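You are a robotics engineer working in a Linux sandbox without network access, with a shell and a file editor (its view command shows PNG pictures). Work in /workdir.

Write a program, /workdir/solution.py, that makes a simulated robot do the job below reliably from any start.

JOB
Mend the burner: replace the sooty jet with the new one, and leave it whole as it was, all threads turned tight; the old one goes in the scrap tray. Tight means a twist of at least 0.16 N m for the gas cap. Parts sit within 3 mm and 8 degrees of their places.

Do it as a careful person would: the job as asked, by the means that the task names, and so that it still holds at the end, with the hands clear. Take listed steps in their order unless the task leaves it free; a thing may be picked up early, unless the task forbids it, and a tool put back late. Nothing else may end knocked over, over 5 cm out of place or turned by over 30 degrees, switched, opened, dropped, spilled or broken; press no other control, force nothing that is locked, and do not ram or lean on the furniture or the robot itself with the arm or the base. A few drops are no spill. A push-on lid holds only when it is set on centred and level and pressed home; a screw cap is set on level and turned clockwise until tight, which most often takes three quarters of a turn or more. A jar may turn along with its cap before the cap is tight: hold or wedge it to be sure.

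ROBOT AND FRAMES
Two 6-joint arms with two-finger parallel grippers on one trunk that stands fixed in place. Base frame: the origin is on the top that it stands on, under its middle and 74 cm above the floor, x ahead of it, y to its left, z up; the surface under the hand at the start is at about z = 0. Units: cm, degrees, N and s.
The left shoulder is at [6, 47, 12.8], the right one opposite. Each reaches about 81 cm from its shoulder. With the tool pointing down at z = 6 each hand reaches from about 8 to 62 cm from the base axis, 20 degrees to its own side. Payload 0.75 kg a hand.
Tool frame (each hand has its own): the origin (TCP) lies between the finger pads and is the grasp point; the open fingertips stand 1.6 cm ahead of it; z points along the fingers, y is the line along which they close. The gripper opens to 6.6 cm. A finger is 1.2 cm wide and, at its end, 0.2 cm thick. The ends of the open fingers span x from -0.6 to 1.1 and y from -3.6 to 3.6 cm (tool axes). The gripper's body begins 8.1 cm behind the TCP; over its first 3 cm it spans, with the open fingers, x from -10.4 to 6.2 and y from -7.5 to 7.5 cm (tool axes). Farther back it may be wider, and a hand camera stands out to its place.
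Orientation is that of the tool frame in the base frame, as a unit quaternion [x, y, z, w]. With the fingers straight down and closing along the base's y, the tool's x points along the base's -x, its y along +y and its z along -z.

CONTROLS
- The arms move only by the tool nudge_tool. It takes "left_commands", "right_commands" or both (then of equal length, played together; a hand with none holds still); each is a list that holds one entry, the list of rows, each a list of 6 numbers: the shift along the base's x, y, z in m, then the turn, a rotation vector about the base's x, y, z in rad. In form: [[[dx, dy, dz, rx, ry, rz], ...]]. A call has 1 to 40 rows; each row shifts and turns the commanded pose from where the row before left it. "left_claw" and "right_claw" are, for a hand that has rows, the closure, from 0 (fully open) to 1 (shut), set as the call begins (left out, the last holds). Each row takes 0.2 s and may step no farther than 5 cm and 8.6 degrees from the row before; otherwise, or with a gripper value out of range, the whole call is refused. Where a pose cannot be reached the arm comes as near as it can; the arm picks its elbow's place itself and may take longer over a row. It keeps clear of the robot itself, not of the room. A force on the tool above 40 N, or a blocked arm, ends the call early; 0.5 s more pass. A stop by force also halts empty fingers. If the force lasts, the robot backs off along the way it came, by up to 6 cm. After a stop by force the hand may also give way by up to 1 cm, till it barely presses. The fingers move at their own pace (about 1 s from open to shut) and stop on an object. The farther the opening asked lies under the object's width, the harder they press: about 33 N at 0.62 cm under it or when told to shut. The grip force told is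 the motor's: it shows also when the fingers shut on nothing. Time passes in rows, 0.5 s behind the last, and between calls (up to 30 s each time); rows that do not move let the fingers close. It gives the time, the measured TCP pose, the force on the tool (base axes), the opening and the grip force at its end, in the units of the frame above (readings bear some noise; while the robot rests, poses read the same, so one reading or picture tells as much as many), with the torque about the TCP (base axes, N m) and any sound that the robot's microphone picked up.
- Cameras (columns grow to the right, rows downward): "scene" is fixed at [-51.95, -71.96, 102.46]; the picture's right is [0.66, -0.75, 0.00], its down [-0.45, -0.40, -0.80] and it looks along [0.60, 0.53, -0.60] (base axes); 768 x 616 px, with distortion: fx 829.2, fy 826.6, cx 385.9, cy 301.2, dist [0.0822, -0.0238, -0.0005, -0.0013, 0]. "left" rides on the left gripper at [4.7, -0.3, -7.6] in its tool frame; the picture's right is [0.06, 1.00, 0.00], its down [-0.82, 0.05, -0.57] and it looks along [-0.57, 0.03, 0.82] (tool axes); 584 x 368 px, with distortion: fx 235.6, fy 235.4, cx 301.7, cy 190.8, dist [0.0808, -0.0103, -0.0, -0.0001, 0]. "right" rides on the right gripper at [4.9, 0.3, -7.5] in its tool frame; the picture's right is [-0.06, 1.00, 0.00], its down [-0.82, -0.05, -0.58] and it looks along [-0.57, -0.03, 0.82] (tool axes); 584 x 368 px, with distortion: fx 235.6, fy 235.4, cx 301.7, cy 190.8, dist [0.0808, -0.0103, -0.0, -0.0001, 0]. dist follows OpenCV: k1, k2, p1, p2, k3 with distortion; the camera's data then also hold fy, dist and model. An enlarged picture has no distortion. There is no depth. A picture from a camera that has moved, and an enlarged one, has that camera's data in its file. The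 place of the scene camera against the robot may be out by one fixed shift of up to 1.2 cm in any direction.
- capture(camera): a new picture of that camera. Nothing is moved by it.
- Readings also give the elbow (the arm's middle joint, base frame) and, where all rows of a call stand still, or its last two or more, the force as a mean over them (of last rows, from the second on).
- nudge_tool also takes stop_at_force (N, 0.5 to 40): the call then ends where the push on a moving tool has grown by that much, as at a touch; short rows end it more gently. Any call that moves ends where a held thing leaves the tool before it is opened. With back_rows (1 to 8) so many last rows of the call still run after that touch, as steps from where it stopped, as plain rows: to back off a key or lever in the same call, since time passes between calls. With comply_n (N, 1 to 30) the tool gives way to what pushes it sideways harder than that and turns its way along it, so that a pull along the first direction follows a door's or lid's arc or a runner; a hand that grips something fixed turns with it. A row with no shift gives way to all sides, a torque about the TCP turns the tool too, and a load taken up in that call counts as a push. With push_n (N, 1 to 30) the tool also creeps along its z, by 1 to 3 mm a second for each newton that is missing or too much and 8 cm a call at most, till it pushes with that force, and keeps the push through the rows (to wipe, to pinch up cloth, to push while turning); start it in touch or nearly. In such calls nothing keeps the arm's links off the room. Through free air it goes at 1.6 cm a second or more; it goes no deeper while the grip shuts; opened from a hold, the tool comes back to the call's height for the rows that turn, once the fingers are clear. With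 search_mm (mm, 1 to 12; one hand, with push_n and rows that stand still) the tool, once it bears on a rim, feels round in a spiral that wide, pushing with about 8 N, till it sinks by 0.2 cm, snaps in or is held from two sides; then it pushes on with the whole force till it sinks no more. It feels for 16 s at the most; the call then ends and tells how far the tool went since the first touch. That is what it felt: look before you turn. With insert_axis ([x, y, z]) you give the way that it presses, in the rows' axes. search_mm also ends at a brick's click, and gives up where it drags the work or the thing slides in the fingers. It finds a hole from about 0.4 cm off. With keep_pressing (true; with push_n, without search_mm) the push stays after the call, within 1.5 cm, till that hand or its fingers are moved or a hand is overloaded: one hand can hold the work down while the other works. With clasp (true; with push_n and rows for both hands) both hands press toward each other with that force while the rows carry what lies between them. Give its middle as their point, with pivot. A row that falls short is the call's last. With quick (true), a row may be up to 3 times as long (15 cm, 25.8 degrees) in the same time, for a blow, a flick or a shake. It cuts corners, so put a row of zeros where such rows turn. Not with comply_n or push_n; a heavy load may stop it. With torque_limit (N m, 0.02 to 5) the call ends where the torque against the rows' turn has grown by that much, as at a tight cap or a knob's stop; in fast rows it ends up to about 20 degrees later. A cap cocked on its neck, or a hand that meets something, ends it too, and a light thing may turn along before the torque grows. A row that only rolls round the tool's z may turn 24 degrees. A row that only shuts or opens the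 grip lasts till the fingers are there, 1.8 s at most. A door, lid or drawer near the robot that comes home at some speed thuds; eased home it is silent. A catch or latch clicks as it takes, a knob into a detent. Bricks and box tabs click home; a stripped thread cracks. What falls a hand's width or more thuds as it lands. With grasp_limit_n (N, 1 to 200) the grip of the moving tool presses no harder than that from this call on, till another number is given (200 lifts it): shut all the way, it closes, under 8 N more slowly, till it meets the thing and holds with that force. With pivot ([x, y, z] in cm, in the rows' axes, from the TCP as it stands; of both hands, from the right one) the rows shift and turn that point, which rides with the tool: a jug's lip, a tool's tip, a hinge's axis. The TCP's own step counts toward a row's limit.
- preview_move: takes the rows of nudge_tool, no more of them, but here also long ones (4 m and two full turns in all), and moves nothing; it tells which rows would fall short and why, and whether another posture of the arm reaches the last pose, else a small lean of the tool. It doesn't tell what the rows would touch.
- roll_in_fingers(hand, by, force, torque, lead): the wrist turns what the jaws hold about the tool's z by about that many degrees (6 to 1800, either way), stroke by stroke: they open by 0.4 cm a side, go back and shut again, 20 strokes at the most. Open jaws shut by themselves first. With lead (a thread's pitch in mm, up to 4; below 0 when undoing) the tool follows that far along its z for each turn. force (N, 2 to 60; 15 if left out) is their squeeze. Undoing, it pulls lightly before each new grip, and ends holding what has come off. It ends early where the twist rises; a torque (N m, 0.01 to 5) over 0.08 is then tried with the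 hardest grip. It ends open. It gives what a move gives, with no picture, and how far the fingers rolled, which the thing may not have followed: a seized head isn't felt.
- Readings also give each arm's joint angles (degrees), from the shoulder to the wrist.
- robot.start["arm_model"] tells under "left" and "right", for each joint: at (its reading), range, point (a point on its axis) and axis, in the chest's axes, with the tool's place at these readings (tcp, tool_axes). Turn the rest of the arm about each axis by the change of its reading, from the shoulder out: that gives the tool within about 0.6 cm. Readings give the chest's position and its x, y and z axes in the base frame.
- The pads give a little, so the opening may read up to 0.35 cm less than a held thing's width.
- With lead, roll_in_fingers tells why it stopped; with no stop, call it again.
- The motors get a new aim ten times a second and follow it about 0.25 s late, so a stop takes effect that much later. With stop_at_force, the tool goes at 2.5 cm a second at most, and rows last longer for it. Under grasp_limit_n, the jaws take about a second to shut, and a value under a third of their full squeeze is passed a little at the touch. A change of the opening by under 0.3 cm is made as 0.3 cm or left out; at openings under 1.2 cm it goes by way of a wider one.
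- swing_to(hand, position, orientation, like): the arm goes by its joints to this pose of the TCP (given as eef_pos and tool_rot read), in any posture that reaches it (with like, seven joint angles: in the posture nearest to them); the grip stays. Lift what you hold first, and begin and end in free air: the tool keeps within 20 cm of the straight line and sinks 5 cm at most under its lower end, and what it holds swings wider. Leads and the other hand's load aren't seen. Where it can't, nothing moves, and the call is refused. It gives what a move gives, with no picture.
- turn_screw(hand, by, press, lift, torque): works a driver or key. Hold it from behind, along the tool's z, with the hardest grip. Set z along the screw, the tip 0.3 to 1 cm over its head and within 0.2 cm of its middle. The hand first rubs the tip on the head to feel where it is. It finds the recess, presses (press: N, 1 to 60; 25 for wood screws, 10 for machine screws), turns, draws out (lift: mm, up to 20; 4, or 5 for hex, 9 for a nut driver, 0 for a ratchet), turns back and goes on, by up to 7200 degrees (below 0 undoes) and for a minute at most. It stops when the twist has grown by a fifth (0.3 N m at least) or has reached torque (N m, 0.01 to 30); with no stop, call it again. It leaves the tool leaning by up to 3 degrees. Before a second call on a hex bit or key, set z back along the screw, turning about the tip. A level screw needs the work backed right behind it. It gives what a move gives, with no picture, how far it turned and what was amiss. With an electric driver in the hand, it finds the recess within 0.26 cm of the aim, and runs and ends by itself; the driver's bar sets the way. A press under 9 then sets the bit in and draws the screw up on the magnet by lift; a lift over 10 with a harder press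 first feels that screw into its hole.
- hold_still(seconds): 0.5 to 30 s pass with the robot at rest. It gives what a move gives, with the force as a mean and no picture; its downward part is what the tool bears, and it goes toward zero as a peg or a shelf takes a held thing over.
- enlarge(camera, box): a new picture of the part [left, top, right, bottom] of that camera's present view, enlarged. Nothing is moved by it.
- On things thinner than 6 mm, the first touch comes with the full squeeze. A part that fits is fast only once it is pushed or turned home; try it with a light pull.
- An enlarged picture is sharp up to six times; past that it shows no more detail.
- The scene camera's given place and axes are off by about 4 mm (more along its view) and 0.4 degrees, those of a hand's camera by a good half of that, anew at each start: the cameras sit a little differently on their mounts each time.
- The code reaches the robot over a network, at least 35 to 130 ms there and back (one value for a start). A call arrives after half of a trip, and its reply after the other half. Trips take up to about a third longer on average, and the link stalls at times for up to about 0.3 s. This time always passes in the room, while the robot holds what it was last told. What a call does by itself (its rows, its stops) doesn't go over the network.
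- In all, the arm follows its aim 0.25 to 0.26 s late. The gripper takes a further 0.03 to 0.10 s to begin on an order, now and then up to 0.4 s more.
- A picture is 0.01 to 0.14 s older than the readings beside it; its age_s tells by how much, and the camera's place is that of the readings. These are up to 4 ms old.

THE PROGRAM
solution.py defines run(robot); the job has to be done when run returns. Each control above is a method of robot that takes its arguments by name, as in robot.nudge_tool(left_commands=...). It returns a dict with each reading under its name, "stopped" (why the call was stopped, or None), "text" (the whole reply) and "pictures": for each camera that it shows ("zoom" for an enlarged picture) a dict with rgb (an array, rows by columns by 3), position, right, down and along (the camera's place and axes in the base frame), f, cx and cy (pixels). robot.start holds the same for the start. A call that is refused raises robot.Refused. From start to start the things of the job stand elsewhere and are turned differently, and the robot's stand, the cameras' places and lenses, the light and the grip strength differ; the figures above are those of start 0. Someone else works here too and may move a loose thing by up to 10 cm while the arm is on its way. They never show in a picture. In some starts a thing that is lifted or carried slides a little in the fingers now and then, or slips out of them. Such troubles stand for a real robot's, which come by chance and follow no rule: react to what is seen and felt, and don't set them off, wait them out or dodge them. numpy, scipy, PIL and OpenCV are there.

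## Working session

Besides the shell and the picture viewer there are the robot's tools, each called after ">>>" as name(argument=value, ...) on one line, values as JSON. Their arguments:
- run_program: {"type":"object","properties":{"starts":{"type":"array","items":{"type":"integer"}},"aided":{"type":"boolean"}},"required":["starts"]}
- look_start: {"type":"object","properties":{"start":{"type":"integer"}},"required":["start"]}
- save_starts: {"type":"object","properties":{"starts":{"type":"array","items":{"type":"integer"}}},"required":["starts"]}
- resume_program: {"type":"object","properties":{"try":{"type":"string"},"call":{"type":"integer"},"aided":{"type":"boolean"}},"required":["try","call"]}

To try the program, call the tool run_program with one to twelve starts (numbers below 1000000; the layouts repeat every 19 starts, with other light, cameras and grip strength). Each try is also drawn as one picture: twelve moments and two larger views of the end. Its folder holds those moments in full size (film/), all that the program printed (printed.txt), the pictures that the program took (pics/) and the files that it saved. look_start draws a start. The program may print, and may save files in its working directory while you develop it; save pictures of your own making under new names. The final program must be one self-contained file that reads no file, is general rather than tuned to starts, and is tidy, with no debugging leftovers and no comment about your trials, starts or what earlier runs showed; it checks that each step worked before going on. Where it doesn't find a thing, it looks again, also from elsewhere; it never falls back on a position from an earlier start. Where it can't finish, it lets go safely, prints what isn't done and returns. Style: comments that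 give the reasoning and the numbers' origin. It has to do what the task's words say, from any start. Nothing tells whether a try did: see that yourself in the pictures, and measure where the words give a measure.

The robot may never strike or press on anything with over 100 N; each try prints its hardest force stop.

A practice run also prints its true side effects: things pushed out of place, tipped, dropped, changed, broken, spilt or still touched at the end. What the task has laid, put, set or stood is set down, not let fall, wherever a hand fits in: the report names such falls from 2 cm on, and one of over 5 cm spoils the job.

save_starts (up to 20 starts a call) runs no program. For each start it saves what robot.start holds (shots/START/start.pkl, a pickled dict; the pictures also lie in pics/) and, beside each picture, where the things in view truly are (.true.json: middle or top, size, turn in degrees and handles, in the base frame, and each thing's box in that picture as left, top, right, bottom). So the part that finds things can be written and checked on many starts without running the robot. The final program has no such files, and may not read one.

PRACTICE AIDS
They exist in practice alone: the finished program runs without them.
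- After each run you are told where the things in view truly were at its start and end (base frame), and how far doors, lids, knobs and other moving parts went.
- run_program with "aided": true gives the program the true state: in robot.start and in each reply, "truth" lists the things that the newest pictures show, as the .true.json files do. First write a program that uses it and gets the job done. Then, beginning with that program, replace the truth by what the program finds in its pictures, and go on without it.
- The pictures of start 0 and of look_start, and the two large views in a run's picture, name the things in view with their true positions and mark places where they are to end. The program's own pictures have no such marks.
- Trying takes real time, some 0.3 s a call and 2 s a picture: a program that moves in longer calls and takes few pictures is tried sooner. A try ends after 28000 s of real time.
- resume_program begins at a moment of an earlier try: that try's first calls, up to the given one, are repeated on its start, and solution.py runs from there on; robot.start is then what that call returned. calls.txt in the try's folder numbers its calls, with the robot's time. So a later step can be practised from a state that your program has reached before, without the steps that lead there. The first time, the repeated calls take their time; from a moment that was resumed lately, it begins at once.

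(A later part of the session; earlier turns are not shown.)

```bash
cd /workdir; ls; ls src my runs; wc -l src/*
```

```text
__pycache__
my
pics
runs
shots
solution.py
src
start0
my:
D.pkl
a.png
b.png
ba.py
base0.py
build.sh
cam.py
dev.py
e1.py
m0.png
m12.png
m18.png
m6.png
model0.py
mont.py
t.png
t1.py
t2.py
t3.py
t4.py
tile.py

runs:
002_start1
003_start1
004_start12
005_start12
006_start12
007_start12
008_start12
009_start12
010_start10
010_start3
010_start4
010_start6
011_start6

src:
10_geom.py
20_fit.py
25_things.py
30_kin.py
   69 src/10_geom.py
  272 src/20_fit.py
   41 src/25_things.py
   48 src/30_kin.py
  430 total
```

```bash
cd /workdir; cat src/10_geom.py src/20_fit.py
```

```text
import cv2
import numpy as np
from scipy.spatial import ConvexHull
from scipy.spatial.transform import Rotation

# ------------------------------------------------------------------------------------------------
# Poses are 4 x 4 matrices, lengths are in cm and angles in degrees unless said otherwise.
# ------------------------------------------------------------------------------------------------
X, Y, Z = np.eye(3)


def unit(v):
    v = np.asarray(v, float)
    return v / np.maximum(np.linalg.norm(v, axis=-1, keepdims=True), 1e-12)


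def turn(axis, degrees):
    return Rotation.from_rotvec(unit(axis) * np.radians(degrees)).as_matrix()


def pose(position=(0, 0, 0), axes=np.eye(3)):
    T = np.eye(4)
    T[:3, :3], T[:3, 3] = axes, position
    return T


def inv(T):
    return pose(-T[:3, :3].T @ T[:3, 3], T[:3, :3].T)


def apply(T, points):
    return np.asarray(points, float) @ T[:3, :3].T + T[:3, 3]


def shifted(T, by):
    return pose(T[:3, 3] + by, T[:3, :3])


def rotvec(R):
    """The turn of a rotation matrix (or of a pose), in radians."""
    return Rotation.from_matrix(R[:3, :3]).as_rotvec()


def turned(T, by, about):
    """T turned by a rotation vector (radians) about a point."""
    R = Rotation.from_rotvec(by).as_matrix()
    return pose(about - R @ about, R) @ T


def angle(a, b):
    return float(np.degrees(np.arccos(np.clip(unit(a) @ unit(b), -1, 1))))


def swing(a, b):
    """The smallest rotation that takes direction a to direction b."""
    axis = np.cross(a, b)
    if np.linalg.norm(axis) < 1e-9:
        axis = np.cross(a, X if abs(unit(a)[0]) < 0.9 else Y)
    return turn(axis, angle(a, b))


def heading(v):
    return float(np.degrees(np.arctan2(v[1], v[0])))


def wrap(degrees):
    return (degrees + 180) % 360 - 180


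# ------------------------------------------------------------------------------------------------
# Seeing. A thing is a list of convex pieces. Its pose in a camera's frame is found by laying the
# outlines of these pieces on the colour edges of one or more pictures.
# ------------------------------------------------------------------------------------------------

# Typical colours (RGB). Only the direction of the step from one to another is used, which
# holds under any colour cast and brightness.
COLOURS = {
    "table": (105, 135, 108), "red": (135, 68, 62), "steel": (135, 136, 143), "iron": (62, 62, 62),
    "hole": (28, 28, 28), "brass": (145, 110, 42), "copper": (150, 92, 64), "soot": (50, 48, 46),
    "finger": (45, 45, 47), "wood": (175, 132, 85),
}
MATERIALS = list(COLOURS)
# Brightness, red against green, yellow against blue. Brightness counts less: it varies with shading.
OPPONENT = np.array([[0.13, 0.13, 0.13], [1.0, -1.0, 0.0], [0.4, 0.4, -0.8]], np.float32)
TINTS = np.array(list(COLOURS.values()), float) @ OPPONENT.T


class Cone:
    """A cut cone or cylinder along z. With outline=False it only hides what lies behind it."""

    def __init__(self, material, z0, z1, r0, r1=None, at=(0.0, 0.0), outline=True):
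        self.material, self.outline = MATERIALS.index(material), outline
        self.z0, self.z1, self.r0, self.r1 = z0, z1, r0, r0 if r1 is None else r1
        self.at = np.array([*at, 0.0])
        self.slope = (self.r1 - self.r0) / (z1 - z0)

    def hit(self, eye, rays):
        """How far along each ray it is met; inf for a miss."""
        o = eye - self.at
        dz = np.where(np.abs(rays[:, 2]) < 1e-9, 1e-9, rays[:, 2])
        ends = np.array([(self.z0 - o[2]) / dz, (self.z1 - o[2]) / dz])
        near, far = np.maximum(ends.min(0), 0), ends.max(0)
        r, dr = self.r0 + self.slope * (o[2] - self.z0), self.slope * dz
        a = rays[:, 0] ** 2 + rays[:, 1] ** 2 - dr ** 2 + 1e-12
        b = rays[:, :2] @ o[:2] - r * dr
        c = o[:2] @ o[:2] - r * r
        real = b * b - a * c > 0
        root = np.sqrt(np.where(real, b * b - a * c, 0))
        t = np.where((near <= far) & ((a * near + 2 * b) * near + c <= 0), near, np.inf)
        for side in ((-b - root) / a, (-b + root) / a):
            t = np.where(real & (side >= near) & (side <= far), np.minimum(t, side), t)
        return t

    def edges(self, eye, step):
        """Points on its two rims and on its two side outlines, with the directions of these lines."""
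        points, along = [], []
        for z, r in [(self.z0, self.r0), (self.z1, self.r1)][int(self.z1 - self.z0 < 0.02):]:
            w = np.linspace(0, 2 * np.pi, max(12, int(2 * np.pi * r / step)), endpoint=False)
            points.append(np.c_[r * np.cos(w), r * np.sin(w), np.full(len(w), z)])
            along.append(np.c_[-np.sin(w), np.cos(w), 0 * w])
        o = eye - self.at
        cosine = (self.r0 + self.slope * (o[2] - self.z0)) / max(np.hypot(o[0], o[1]), 1e-9)
        n = int((self.z1 - self.z0) / step + 0.5)
        if abs(cosine) < 1 and n:
            z = self.z0 + (np.arange(n) + 0.5) / n * (self.z1 - self.z0)
            r = self.r0 + self.slope * (z - self.z0)
            for w in np.arctan2(o[1], o[0]) + np.array([1, -1]) * np.arccos(cosine):
                points.append(np.c_[r * np.cos(w), r * np.sin(w), z])
                along.append(np.tile([self.slope * np.cos(w), self.slope * np.sin(w), 1], (n, 1)))
        return np.vstack(points) + self.at, unit(np.vstack(along))


class Hull:
    """The convex hull of some corners; lines are the pairs of corners whose edges are looked for."""

    def __init__(self, material, corners, lines=()):
        self.material, self.outline = MATERIALS.index(material), len(lines) > 0
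        self.corners, self.lines = np.array(corners, float), lines
        self.planes = np.unique(ConvexHull(self.corners).equations.round(9), axis=0)

    def hit(self, eye, rays):
        rate = rays @ self.planes[:, :3].T
        rate = np.where(np.abs(rate) < 1e-9, 1e-9, rate)
        t = -(self.planes[:, :3] @ eye + self.planes[:, 3]) / rate
        near = np.maximum(np.where(rate < 0, t, -np.inf).max(1), 0)
        return np.where(near <= np.where(rate > 0, t, np.inf).min(1), near, np.inf)

    def edges(self, eye, step):
        points, along = [], []
        for i, j in self.lines:
            d = self.corners[j] - self.corners[i]
            n = max(1, int(np.linalg.norm(d) / step + 0.5))
            points.append(self.corners[i] + ((np.arange(n) + 0.5) / n)[:, None] * d)
            along.append(np.tile(unit(d), (n, 1)))
        return np.vstack(points), np.vstack(along)


def prism(material, polygon, z0, z1, outline=True):
    n = len(polygon)
    lines = [pair for i in range(n) for pair in ((i, (i + 1) % n), (n + i, n + (i + 1) % n), (i, n + i))]
    return Hull(material, [(x, y, z) for z in (z0, z1) for x, y in polygon], lines if outline else ())


def box(material, x0, x1, y0, y1, z0, z1, outline=True):
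    return prism(material, [(x0, y0), (x1, y0), (x1, y1), (x0, y1)], z0, z1, outline)


def hexagon(material, flats, z0, z1, at=(0.0, 0.0)):
    """A hexagonal prism, so wide across its flats, with corners along x."""
    w = np.radians(np.arange(0, 360, 60))
    return prism(material, np.c_[np.cos(w), np.sin(w)] * flats / 3 ** 0.5 + at, z0, z1)


def hole(z, r, at=(0.0, 0.0), material="hole"):
    return Cone(material, z - 0.01, z + 0.005, r, at=at)


class Picture:
    """A picture with its lens. Points are in the camera's frame: x right, y down, z along."""

    def __init__(self, data):
        self.rgb = np.asarray(data["rgb"])
        self.height, self.width = self.rgb.shape[:2]
        self.f = np.array([data["f"], data.get("fy", data["f"])], float)
        self.centre = np.array([data["cx"], data["cy"]], float)
        self.k1, self.k2 = np.asarray(data.get("dist", (0, 0)), float)[:2]
        axes = Rotation.from_matrix(np.array([data["right"], data["down"], data["along"]], float).T)
        self.camera = pose(data["position"], axes.as_matrix())
        self.smooth = cv2.GaussianBlur(self.rgb.astype(np.float32), (0, 0), 0.8)
        self.tint = self.smooth @ OPPONENT.T

    def bulge(self, flat):
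        r2 = np.minimum((flat ** 2).sum(-1, keepdims=True), 4)
        return 1 + self.k1 * r2 + self.k2 * r2 ** 2

    def project(self, points):
        flat = points[..., :2] / np.maximum(points[..., 2:], 1e-3)
        return flat * self.bulge(flat) * self.f + self.centre

    def rays(self, pixels):
        flat = seen = (np.asarray(pixels, float) - self.centre) / self.f
        for _ in range(6):
            flat = seen / self.bulge(flat)
        return np.concatenate([flat, np.ones_like(flat[..., :1])], -1)

    def inside(self, pixels, margin=0):
        return ((pixels >= margin) & (pixels <= np.array([self.width, self.height]) - 1 - margin)).all(-1)

    def tint_at(self, pixels):
        return cv2.remap(self.tint, pixels.astype(np.float32), None, cv2.INTER_LINEAR,
                         borderMode=cv2.BORDER_REPLICATE)


def cast(scene, rays):
    """Depth and material of what each ray from the camera meets first among (pieces, pose) pairs."""
    depth, material = np.full(len(rays), np.inf), np.zeros(len(rays), int)
    for pieces, T in scene:
        eye, local = inv(T)[:3, 3], rays @ T[:3, :3]
        for piece in pieces:
            t = piece.hit(eye, local)
            material[t < depth] = piece.material
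            depth = np.minimum(depth, t)
    return depth, material


class Outline:
    """The points of a thing's edges that should show in a picture, each with its step in colour."""

    def __init__(self, picture, pieces, T, others=(), spacing=5.0):
        self.picture = picture
        eye, found = inv(T)[:3, 3], []
        for piece in pieces:
            if piece.outline:
                middle = piece.corners.mean(0) if isinstance(piece, Hull) else piece.at + Z * piece.z1
                found.append(piece.edges(eye, spacing * np.linalg.norm(middle - eye) / picture.f[0]))
        points, along = (np.vstack(part) for part in zip(*found))
        seen = apply(T, points)
        keep = (seen[:, 2] > 1) & picture.inside(picture.project(seen), 4)
        self.points, self.along, seen = points[keep], along[keep], seen[keep]
        pixels, normals = self.place(T)
        rays = picture.rays(np.vstack([pixels - 1.5 * normals, pixels + 1.5 * normals]))
        depth, material = (a.reshape(2, -1) for a in cast([(pieces, T), *others], rays))
        # An edge shows if neither side is covered by something nearer and one side is its own surface.
        gap = depth.min(0) - seen[:, 2]
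        slack = 0.25 + 12 * seen[:, 2] / picture.f[0]
        step = TINTS[material[1]] - TINTS[material[0]]
        keep = (np.abs(gap) < slack) & (np.linalg.norm(step, axis=1) > 11)
        self.points, self.along, self.step = self.points[keep], self.along[keep], unit(step[keep])

    def place(self, T):
        seen = apply(T, self.points)
        pixels = self.picture.project(seen)
        d = unit(self.picture.project(seen + 0.01 * self.along @ T[:3, :3].T) - pixels)
        return pixels, np.c_[-d[:, 1], d[:, 0]]

    def strength(self, pixels, normals, offsets):
        """For each point and offset along its normal: the expected colour step, as a share of the
        brightness there."""
        sideways = np.c_[normals[:, 1], -normals[:, 0]][:, None]
        line = pixels[:, None] + normals[:, None] * np.r_[offsets[0] - 1, offsets, offsets[-1] + 1][:, None]
        tint = sum(self.picture.tint_at(line + k * sideways) for k in (-1.5, 0, 1.5)) / 3
        rise = ((tint[:, 2:] - tint[:, :-2]) * self.step[:, None]).sum(-1)
        return rise / (tint[..., 0].mean(1, keepdims=True) + 8)

    def match(self, T, reach):
        """The nearest good edge within reach (pixels) of each point: its pixel, normal and worth."""
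        pixels, normals = self.place(T)
        offsets = np.arange(-reach - 1, reach + 2.0)
        s = self.strength(pixels, normals, offsets)
        peaks = np.where((s[:, 1:-1] >= s[:, :-2]) & (s[:, 1:-1] > s[:, 2:]), s[:, 1:-1], 0)
        best = 1 + np.argmax(peaks * np.exp(-0.5 * (offsets[1:-1] / reach) ** 2), 1)
        before, top, after = (s[np.arange(len(s)), best + k] for k in (-1, 0, 1))
        fine = np.clip(0.5 * (before - after) / np.minimum(before - 2 * top + after, -1e-6), -0.5, 0.5)
        worth = np.clip((peaks[np.arange(len(s)), best - 1] - 0.04) / 0.14, 0, 1)
        return pixels + (offsets[best] + fine)[:, None] * normals, normals, worth


class Fit:
    """A fitted pose, and the share of the expected outline that was found where that pose puts it."""

    def __init__(self, T, support=0.0, count=0):
        self.pose, self.support, self.count = T, support, count


def fit(pictures, pieces, T, pivot, prior, others=(), reaches=(8, 6, 4, 3, 3)):
    """Refines the pose T of a thing in pictures taken from one place. prior(T) gives what else is
    known of the pose, as misfits in standard deviations; pivot is the thing's point to turn about."""
    support = count = 0
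    for reach in reaches:
        outlines = [o for o in (Outline(p, pieces, T, others) for p in pictures) if len(o.points)]
        if not outlines:
            return Fit(T)
        matches = [o.match(T, reach) for o in outlines]
        worth = np.concatenate([m[2] for m in matches])

        def misfit(T):
            return np.concatenate([((o.picture.project(apply(T, o.points)) - pixels) * normals).sum(1)
                                   for o, (pixels, normals, _) in zip(outlines, matches)])

        def moved(x):
            return shifted(turned(T, x[3:], apply(T, pivot)), x[:3])

        for scale in np.array([1.0, 0.7, 0.5, 0.35]) * max(reach, 3):
            r, p = misfit(T), prior(T)
            probes = [moved(1e-4 * e) for e in np.eye(6)]
            J = np.array([misfit(q) - r for q in probes]).T / 1e-4
            Jp = np.array([prior(q) - p for q in probes]).T / 1e-4
            # Neighbouring points err together, so each counts as if it were good to 2 pixels.
            w = worth / (1 + (r / scale) ** 2) ** 2 / 4
            T = moved(-np.linalg.solve(J.T * w @ J + Jp.T @ Jp + 1e-6 * np.eye(6), J.T @ (w * r) + Jp.T @ p))
        support, count = float(np.mean(np.minimum(2 * worth, 1) * (np.abs(misfit(T)) < 1.5))), len(worth)
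    return Fit(T, support, count)


def near(T0, pivot, cm, degrees):
    """A prior that keeps a thing's pivot and axes near those of T0."""
    def prior(T):
        return np.r_[(apply(T, pivot) - apply(T0, pivot)) / cm,
                     np.degrees(rotvec(T0[:3, :3].T @ T[:3, :3])) / degrees]
    return prior


def slide(picture, pieces, T, pivot, reach, others=(), keep=1):
    """Slides a thing's whole outline over the picture, up to reach pixels, and gives the poses at
    which it lies best on the picture's edges."""
    outline = Outline(picture, pieces, T, others)
    if not len(outline.points):
        return [T]
    pixels, normals = outline.place(T)
    stride = max(1, round(reach / 14))
    steps = np.arange(-reach, reach + 1, stride)
    at = pixels[:, None] + np.stack(np.meshgrid(steps, steps), -1).reshape(1, -1, 2)
    ahead, behind = (picture.tint_at(at + k * (1 + stride) * normals[:, None]) for k in (1, -1))
    rise = ((ahead - behind) * outline.step[:, None]).sum(-1) / ((ahead + behind)[..., 0] / 2 + 8)
    score = np.clip(rise, -0.2, 0.6).mean(0).reshape(len(steps), -1).astype(np.float32)
    rows, columns = np.nonzero(score >= cv2.dilate(score, np.ones((5, 5))))
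    middle = apply(T, pivot)
    return [shifted(T, picture.rays(picture.project(middle) + steps[[columns[k], rows[k]]]) * middle[2] - middle)
            for k in np.argsort(-score[rows, columns])[:keep]]
```

```bash
cd /workdir; cat src/25_things.py src/30_kin.py; cat my/dev.py my/tile.py my/build.sh my/ba.py
```

```text
# ------------------------------------------------------------------------------------------------
# The things, with sizes measured from enlarged pictures. The burner's frame has its origin on the
# bench under the tube, z up, and the red bracket towards +x. Each loose part has its origin in the
# middle of its lower end and z along its axis.
# ------------------------------------------------------------------------------------------------
NECK_TOP = 13.88
BURNER = [
    box("red", -3.48, 4.99, -6.0, 6.0, 0.06, 0.5),
    hexagon("steel", 1.11, 0.5, 0.92, (0.81, 4.63)), hexagon("steel", 1.11, 0.5, 0.92, (0.81, -4.63)),
    Cone("iron", 0.52, 3.74, 1.47, 1.34), Cone("iron", 3.74, 8.25, 1.09), Cone("red", 5.5, 7.22, 1.6),
    box("red", 3.0, 3.57, -1.34, 1.34, 0.5, 7.31), box("red", 1.0, 3.0, -0.6, 0.6, 5.5, 7.2, outline=False),
    Cone("iron", 8.25, 9.2, 1.45), Cone("iron", 9.2, 10.87, 1.45, 2.76), Cone("iron", 10.87, 11.77, 2.76),
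    hole(11.77, 2.3), box("steel", -1.1, 1.1, -2.7, 2.7, 11.77, 12.21),
    Cone("steel", 12.21, 13.72, 1.08), Cone("steel", 13.72, NECK_TOP, 1.08, 0.98), hole(NECK_TOP, 0.615),
]

CAP_SEATED = 12.74          # height of the cap's lower rim when it is screwed home
CAP = [Cone("brass", 0, 1.61, 1.45), Cone("brass", 1.61, 4.33, 1.62), Cone("brass", 4.33, 4.44, 1.5),
       Cone("brass", 4.44, 4.58, 1.5, 1.31), Cone("steel", 4.58, 5.47, 0.6), Cone("steel", 5.47, 6.07, 0.6, 0.45)]

JET_HEAD, JET_LENGTH = 3.61, 5.02       # where the hexagon begins and ends, from the nose


def jet_shape(material):
    return [Cone(material, 0, 0.28, 0.18, 0.295), Cone(material, 0.28, 1.29, 0.295),
            Cone(material, 1.29, 1.7, 0.295, 0.495), Cone(material, 1.7, JET_HEAD, 0.495),
            hexagon(material, 1.6, JET_HEAD, JET_LENGTH), hole(JET_LENGTH, 0.43)]


NEW_JET, OLD_JET = jet_shape("brass"), jet_shape("soot")

SPIGOT, FILTER_LENGTH = 0.7, 2.23
FILTER = [Cone("steel", 0, SPIGOT, 0.37), Cone("copper", SPIGOT, 2.09, 0.785),
          Cone("copper", 2.09, FILTER_LENGTH, 0.785, 0.68)]

# The wooden rack that is bolted to the bench; its origin lies under its middle hole.
RACK_TOP = 4.38
RACK = [box("wood", -2, 2, -7.52, 7.52, 0, RACK_TOP), box("iron", -1.16, 1.16, -9.73, 9.73, 0, 0.25),
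        hole(RACK_TOP, 0.605, (0, 5.02)), hole(RACK_TOP, 0.49), hole(RACK_TOP, 0.605, (0, -5.02))]


# ------------------------------------------------------------------------------------------------
# Moving.
# ------------------------------------------------------------------------------------------------
JOINTS = [0, 1, 3, 4, 5, 6]         # of the seven readings the third is no joint


class Chain:
    """An arm's kinematics in the base frame, from robot.start["arm_model"]; angles in degrees."""

    def __init__(self, model, chest):
        self.at, self.range = np.array(model["at"])[JOINTS], np.array(model["range"])[JOINTS]
        self.points, self.axes = np.array(model["point"])[JOINTS] + chest, unit(np.array(model["axis"])[JOINTS])
        axes = Rotation.from_matrix(np.array(model["tool_axes"]).T).as_matrix()
        self.tool = pose(np.array(model["tcp"]) + chest, axes)

    def forward(self, q):
        """The tool's pose, and a point and the axis of each joint."""
        R, t, points, axes = np.eye(3), np.zeros(3), np.zeros((6, 3)), np.zeros((6, 3))
        turns = Rotation.from_rotvec(self.axes * np.radians(q - self.at)[:, None]).as_matrix()
        for j in range(6):
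            points[j], axes[j] = R @ self.points[j] + t, R @ self.axes[j]
            R = R @ turns[j]
            t = points[j] - R @ self.points[j]
        return pose(t, R) @ self.tool, points, axes

    def jacobian(self, q):
        """Shift (cm) and turn (degrees) of the tool for one degree of each joint."""
        T, points, axes = self.forward(q)
        return np.vstack([np.radians(np.cross(axes, T[:3, 3] - points)).T, axes.T])

    def solve(self, T, q):
        """The joint angles near q that put the tool at T, or None."""
        q = np.array(q, float)
        for _ in range(40):
            miss = difference(T, self.forward(q)[0])
            if np.abs(miss).max() < 1e-3:
                return q
            J = self.jacobian(q)
            step = np.linalg.solve(J.T @ J + 1e-4 * np.eye(6), J.T @ miss)
            q += step * min(1, 25 / np.abs(step).max())
        return None


def difference(T, T0):
    """The shift (cm) and turn (degrees) that lead from T0 to T."""
    return np.r_[T[:3, 3] - T0[:3, 3], np.degrees(rotvec(T[:3, :3] @ T0[:3, :3].T))]


import json,glob,sys,os,pickle
sys.path.insert(0,'/workdir/my')
from tile import tile
for _f in sorted(glob.glob('/workdir/src/[0-8]*.py')): exec(compile(open(_f).read(),_f,'exec'))
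np.set_printoptions(precision=3,suppress=True,linewidth=200)
def loadpic(f):
    f=f[:-4] if f.endswith('.png') else f
    if not os.path.exists(f+'.json'):
        a,b=f.split("/"); f=(glob.glob(f"/workdir/runs/{a}/pics/{b}*.json") or glob.glob(f"/workdir/runs/{a}*/pics/{b}*.json"))[0][:-5]
    c=json.load(open(f+'.json')); c['rgb']=cv2.imread(f+'.png')[:,:,::-1].copy(); return Picture(c)
def overlay(p,scene,k=2,text=''):
    im=cv2.resize(p.rgb[:,:,::-1],None,fx=k,fy=k,interpolation=cv2.INTER_CUBIC)
    im=(255*(im/255.)**.75).astype(np.uint8)
    for i,(pieces,T) in enumerate(scene):
        if not any(q.outline for q in pieces): continue
        o=Outline(p,pieces,T,scene[:i]+scene[i+1:])
        if not len(o.points): continue
        px,n=o.place(T); m,_,w=o.match(T,3)
        for a,b,c in zip(px,m,w):
            ok=c>.3 and np.linalg.norm(a-b)<1.5
            cv2.circle(im,tuple(((a+.5)*k*16-8).astype(int)),int(16*max(1,k*.7)),(0,255,255) if ok else (255,0,255),-1,cv2.LINE_AA,4)
    cv2.putText(im,text,(5,14*k),0,.45*k,(255,255,255),k)
    return im
import sys,cv2,numpy as np
def tile(ims,cols,w,out):
    hs=[int(i.shape[0]*w/i.shape[1]) for i in ims]; h=max(hs)
    T=np.zeros((h*((len(ims)+cols-1)//cols),w*cols,3),np.uint8)
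    for k,i in enumerate(ims):
        T[k//cols*h:k//cols*h+hs[k],k%cols*w:k%cols*w+w]=cv2.resize(i,(w,hs[k]),interpolation=cv2.INTER_AREA if i.shape[1]>w else cv2.INTER_CUBIC)
    cv2.imwrite(out,T)
if __name__=='__main__':
    ims=[]
    for f in sys.argv[3:]:
        i=cv2.imread(f); cv2.putText(i,f.split('/')[-1][:-4],(4,16),0,.5,(0,255,255),1); ims.append(i)
    tile(ims,int(sys.argv[1]),int(sys.argv[2]),'/workdir/my/t.png')
#!/bin/bash
# usage: build.sh [extra files appended]  (no args: the final program)
cd /workdir
if [ $# -eq 0 ]; then cat src/[0-9]*.py > solution.py; else cat src/[0-8]*.py "$@" > solution.py; fi
python3 -m py_compile solution.py && wc -l solution.py
from scipy.spatial import cKDTree
def allpts(p,pieces,T,ref=None):
    eye=inv(T)[:3,3]; out=[]
    for k,piece in enumerate(pieces):
        if piece.outline:
            q=(ref or pieces)[k]
            middle = q.corners.mean(0) if isinstance(q, Hull) else q.at + Z * q.z1
            out.append(piece.edges(eye, 5.0*np.linalg.norm(middle-eye)/p.f[0])[0])
    return out
def bundle(groups,D,free,reaches,sig=.3):
    # group: dict(views=[(pic,modelfn)],T,prior,pivot)
    D0=dict(D); n=len(free)
    for reach in reaches:
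        N=n+6*len(groups); H=np.zeros((N,N)); g=np.zeros(N); sup=[]
        for gi,G in enumerate(groups):
            T=G['T']; pv=G['pivot']; mv=lambda x:shifted(turned(T,x[3:],apply(T,pv)),x[:3]); sl=np.r_[np.arange(n),n+6*gi+np.arange(6)]
            for p,fn in G['views']:
                m=fn(D); o=Outline(p,m,T,G.get('others',())); px,nr,w=o.match(T,reach)
                base=allpts(p,m,T); A=np.vstack(base); idx=cKDTree(A).query(o.points)[1]
                res=lambda P,T:((p.project(apply(T,P))-px)*nr).sum(1)
                r=res(o.points,T); J=[]
                for k in free:
                    d=dict(D); d[k]+=1e-6; B=allpts(p,fn(d),T,m); B=np.vstack([b if b.shape==a.shape else a for a,b in zip(base,B)])
                    J.append((res(B[idx],T)-r)/1e-6)
                for e in np.eye(6): J.append((res(o.points,mv(1e-5*e))-r)/1e-5)
                J=np.array(J).T; W=w/(1+(r/(.6*reach))**2)**2/4
                H[np.ix_(sl,sl)]+=J.T*W@J; g[sl]+=J.T@(W*r); sup.append(np.mean((w>.3)*(abs(r)<1.5)))
            pr=G['prior'](T); Jp=np.array([(G['prior'](mv(1e-5*e))-pr)/1e-5 for e in np.eye(6)]).T; s=sl[n:]
            H[np.ix_(s,s)]+=Jp.T@Jp; g[s]+=Jp.T@pr
        H[:n,:n]+=np.eye(n)/sig**2; g[:n]+=np.array([D[k]-D0[k] for k in free])/sig**2
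        x=-np.linalg.solve(H,g)
        for i,k in enumerate(free): D[k]+=x[i]
        for gi,G in enumerate(groups):
            y=x[n+6*gi:n+6*gi+6]; G['T']=shifted(turned(G['T'],y[3:],apply(G['T'],G['pivot'])),y[:3])
    sd=np.sqrt(np.diag(np.linalg.inv(H)))
    print('support',np.round(sup,2))
    print(' '.join(f'{k}={D[k]:.3f}({sd[i]*1000:.0f})' for i,k in enumerate(free)))
    return D
```

```bash
cd /workdir; ls runs/011_start6/pics | grep png; cat runs/011_start6/calls.txt | tail -30; cat my/e1.py; cat my/base0.py
```

```text
000_left.png
000_right.png
000_scene.png
255_right.png
256_zoom.png
258_right.png
259_zoom.png
261_right.png
262_zoom.png
263_zoom.png
265_right.png
266_zoom.png
268_right.png
269_zoom.png
272_right.png
273_zoom.png
213 184.7 s nudge_tool
214 185.5 s nudge_tool
215 186.3 s nudge_tool
216 187.1 s nudge_tool
217 188.0 s nudge_tool
218 188.8 s nudge_tool
219 189.6 s nudge_tool
220 190.6 s nudge_tool
221 192.2 s nudge_tool
222 193.8 s nudge_tool
223 194.6 s nudge_tool
224 196.6 s nudge_tool
225 196.8 s capture
226 196.9 s enlarge
227 199.1 s nudge_tool
228 199.2 s capture
229 199.3 s enlarge
230 201.6 s nudge_tool
231 201.7 s capture
232 201.8 s enlarge
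233 202.0 s enlarge
234 204.2 s nudge_tool
235 204.3 s capture
236 204.5 s enlarge
237 206.7 s nudge_tool
238 206.8 s capture
239 206.9 s enlarge
240 209.1 s nudge_tool
241 209.2 s capture
242 209.4 s enlarge
import pickle
def run(robot):
    h='right'; ch=Chain(robot.start['arm_model'][h],np.array(robot.start['chest position'])); log=[]
    S=dict(r=robot.start)
    rd=lambda r:pose(r[h+'_eef_pos'],Rotation.from_quat(r[h+'_tool_rot']).as_matrix())
    qc=np.array(robot.start[h+'_joint angles'])[JOINTS]; S['q']=qc
    def cmd(q,n=1,still=0,tag='',**k):
        rows=[]; T0=ch.forward(S['q'])[0]
        for i in range(1,n+1):
            T=ch.forward(S['q']+(q-S['q'])*i/n)[0]; d=difference(T,T0); T0=T
            rows.append([float(x) for x in np.r_[d[:3]/100,np.radians(d[3:])]])
        r=robot.nudge_tool(**{h+'_commands':[rows+[[0.]*6]*still]},**k); S['q']=q.copy(); S['r']=r
        log.append(dict(tag=tag,cmd=q.copy(),**{k:v for k,v in r.items() if k.startswith(h) or k=='time_s'}))
    q0=ch.solve(pose([30,-25,20],turn(Z,40)@np.diag([-1.,1,-1])),qc)
    cmd(q0,15)
    for j,st in enumerate([.1,.1,.15,.25,.25,.4]):
        for sg,n in ((1,8),(-1,14),(1,12)):
            for i in range(n):
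                q=S['q'].copy(); q[j]+=sg*st; cmd(q,tag=j)
        for i in range(2): cmd(S['q'],still=4,tag=j)
        cmd(q0,tag=j)
    for c in (0,.25,.5,.7,.85,1):
        cmd(q0,still=6,right_claw=c,tag='claw')
        robot.capture(camera=h); robot.enlarge(camera=h,box=[190,100,410,240])
        if c==.5:
            p=Picture(robot.start['pictures']['scene']); u,v=p.project(apply(inv(p.camera),[30,-25,27]))
            robot.enlarge(camera='scene',box=[int(u-110),int(v-90),int(u+110),int(v+90)])
    pickle.dump((log,robot.start['arm_model']),open('log.pkl','wb'))
import numpy as np, pickle
from scipy.spatial.transform import Rotation as Rot
np.set_printoptions(precision=2,suppress=True,linewidth=200)
def pose(r,h): return np.array(r[h+'_eef_pos']),Rot.from_quat(r[h+'_tool_rot'])
def down(yaw): return Rot.from_euler('z',yaw,degrees=True)*Rot.from_quat([0,1,0,0])
class A:
    def __init__(s,robot,h): s.robot=robot; s.h=h; s.r=robot.start
    def step(s,d,w=(0,0,0),n=None,still=0,**k):
        d=np.array(d,float); w=np.array(w,float)
        n=n or max(1,int(np.ceil(max(np.linalg.norm(d)/3,np.degrees(np.linalg.norm(w))/7))))
        rows=[list(d/100/n)+list(w/n)]*n+[[0.]*6]*still
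        s.r=s.robot.nudge_tool(**{s.h+'_commands':[[[float(x) for x in r] for r in rows]]},**k)
        return s.r
    def go(s,p,R,it=1,**k):
        for i in range(it):
            q,Q=pose(s.r,s.h)
            s.step(np.array(p)-q,(R*Q.inv()).as_rotvec(),**k)
            q,Q=pose(s.r,s.h)
            print('go',np.array(p),'err',q-p,np.degrees((Q*R.inv()).as_rotvec()),'F',s.r[s.h+'_contact_force'],s.r['stopped'],s.r['time_s'])
def truth(r,name):
    for t in r.get('truth',[]):
        if t['name']==name and 'centre' in t: return t
def proj(c,P):
    P=np.atleast_2d(P)-c['position']; z=P@c['along']; x=P@c['right']/z; y=P@c['down']/z
    if 'dist' in c:
        k1,k2,p1,p2,k3=c['dist']; r2=x*x+y*y; s=1+k1*r2+k2*r2*r2+k3*r2**3
        x,y=x*s+2*p1*x*y+p2*(r2+2*x*x),y*s+p1*(r2+2*y*y)+2*p2*x*y
    return np.c_[x*c['f']+c['cx'],y*c.get('fy',c['f'])+c['cy']]
def szoom(robot,P,half):
    c=robot.start['pictures']['scene']; u,v=proj(c,P)[0]; h=half*c['f']/np.linalg.norm(np.array(P)-c['position'])
    return robot.enlarge(camera='scene',box=[int(u-h*1.25),int(v-h),int(u+h*1.25),int(v+h)])
def show(r):
    print('\n'.join(l for l in r['text'].split('\n') if not l.startswith(('left','chest'))))
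```

```bash
cd /workdir; P=runs/011_start6/pics; python3 my/tile.py 2 800 $P/255*.png $P/256*.png $P/261*.png $P/262*.png $P/272*.png $P/273*.png
```

```text
(no output)
```

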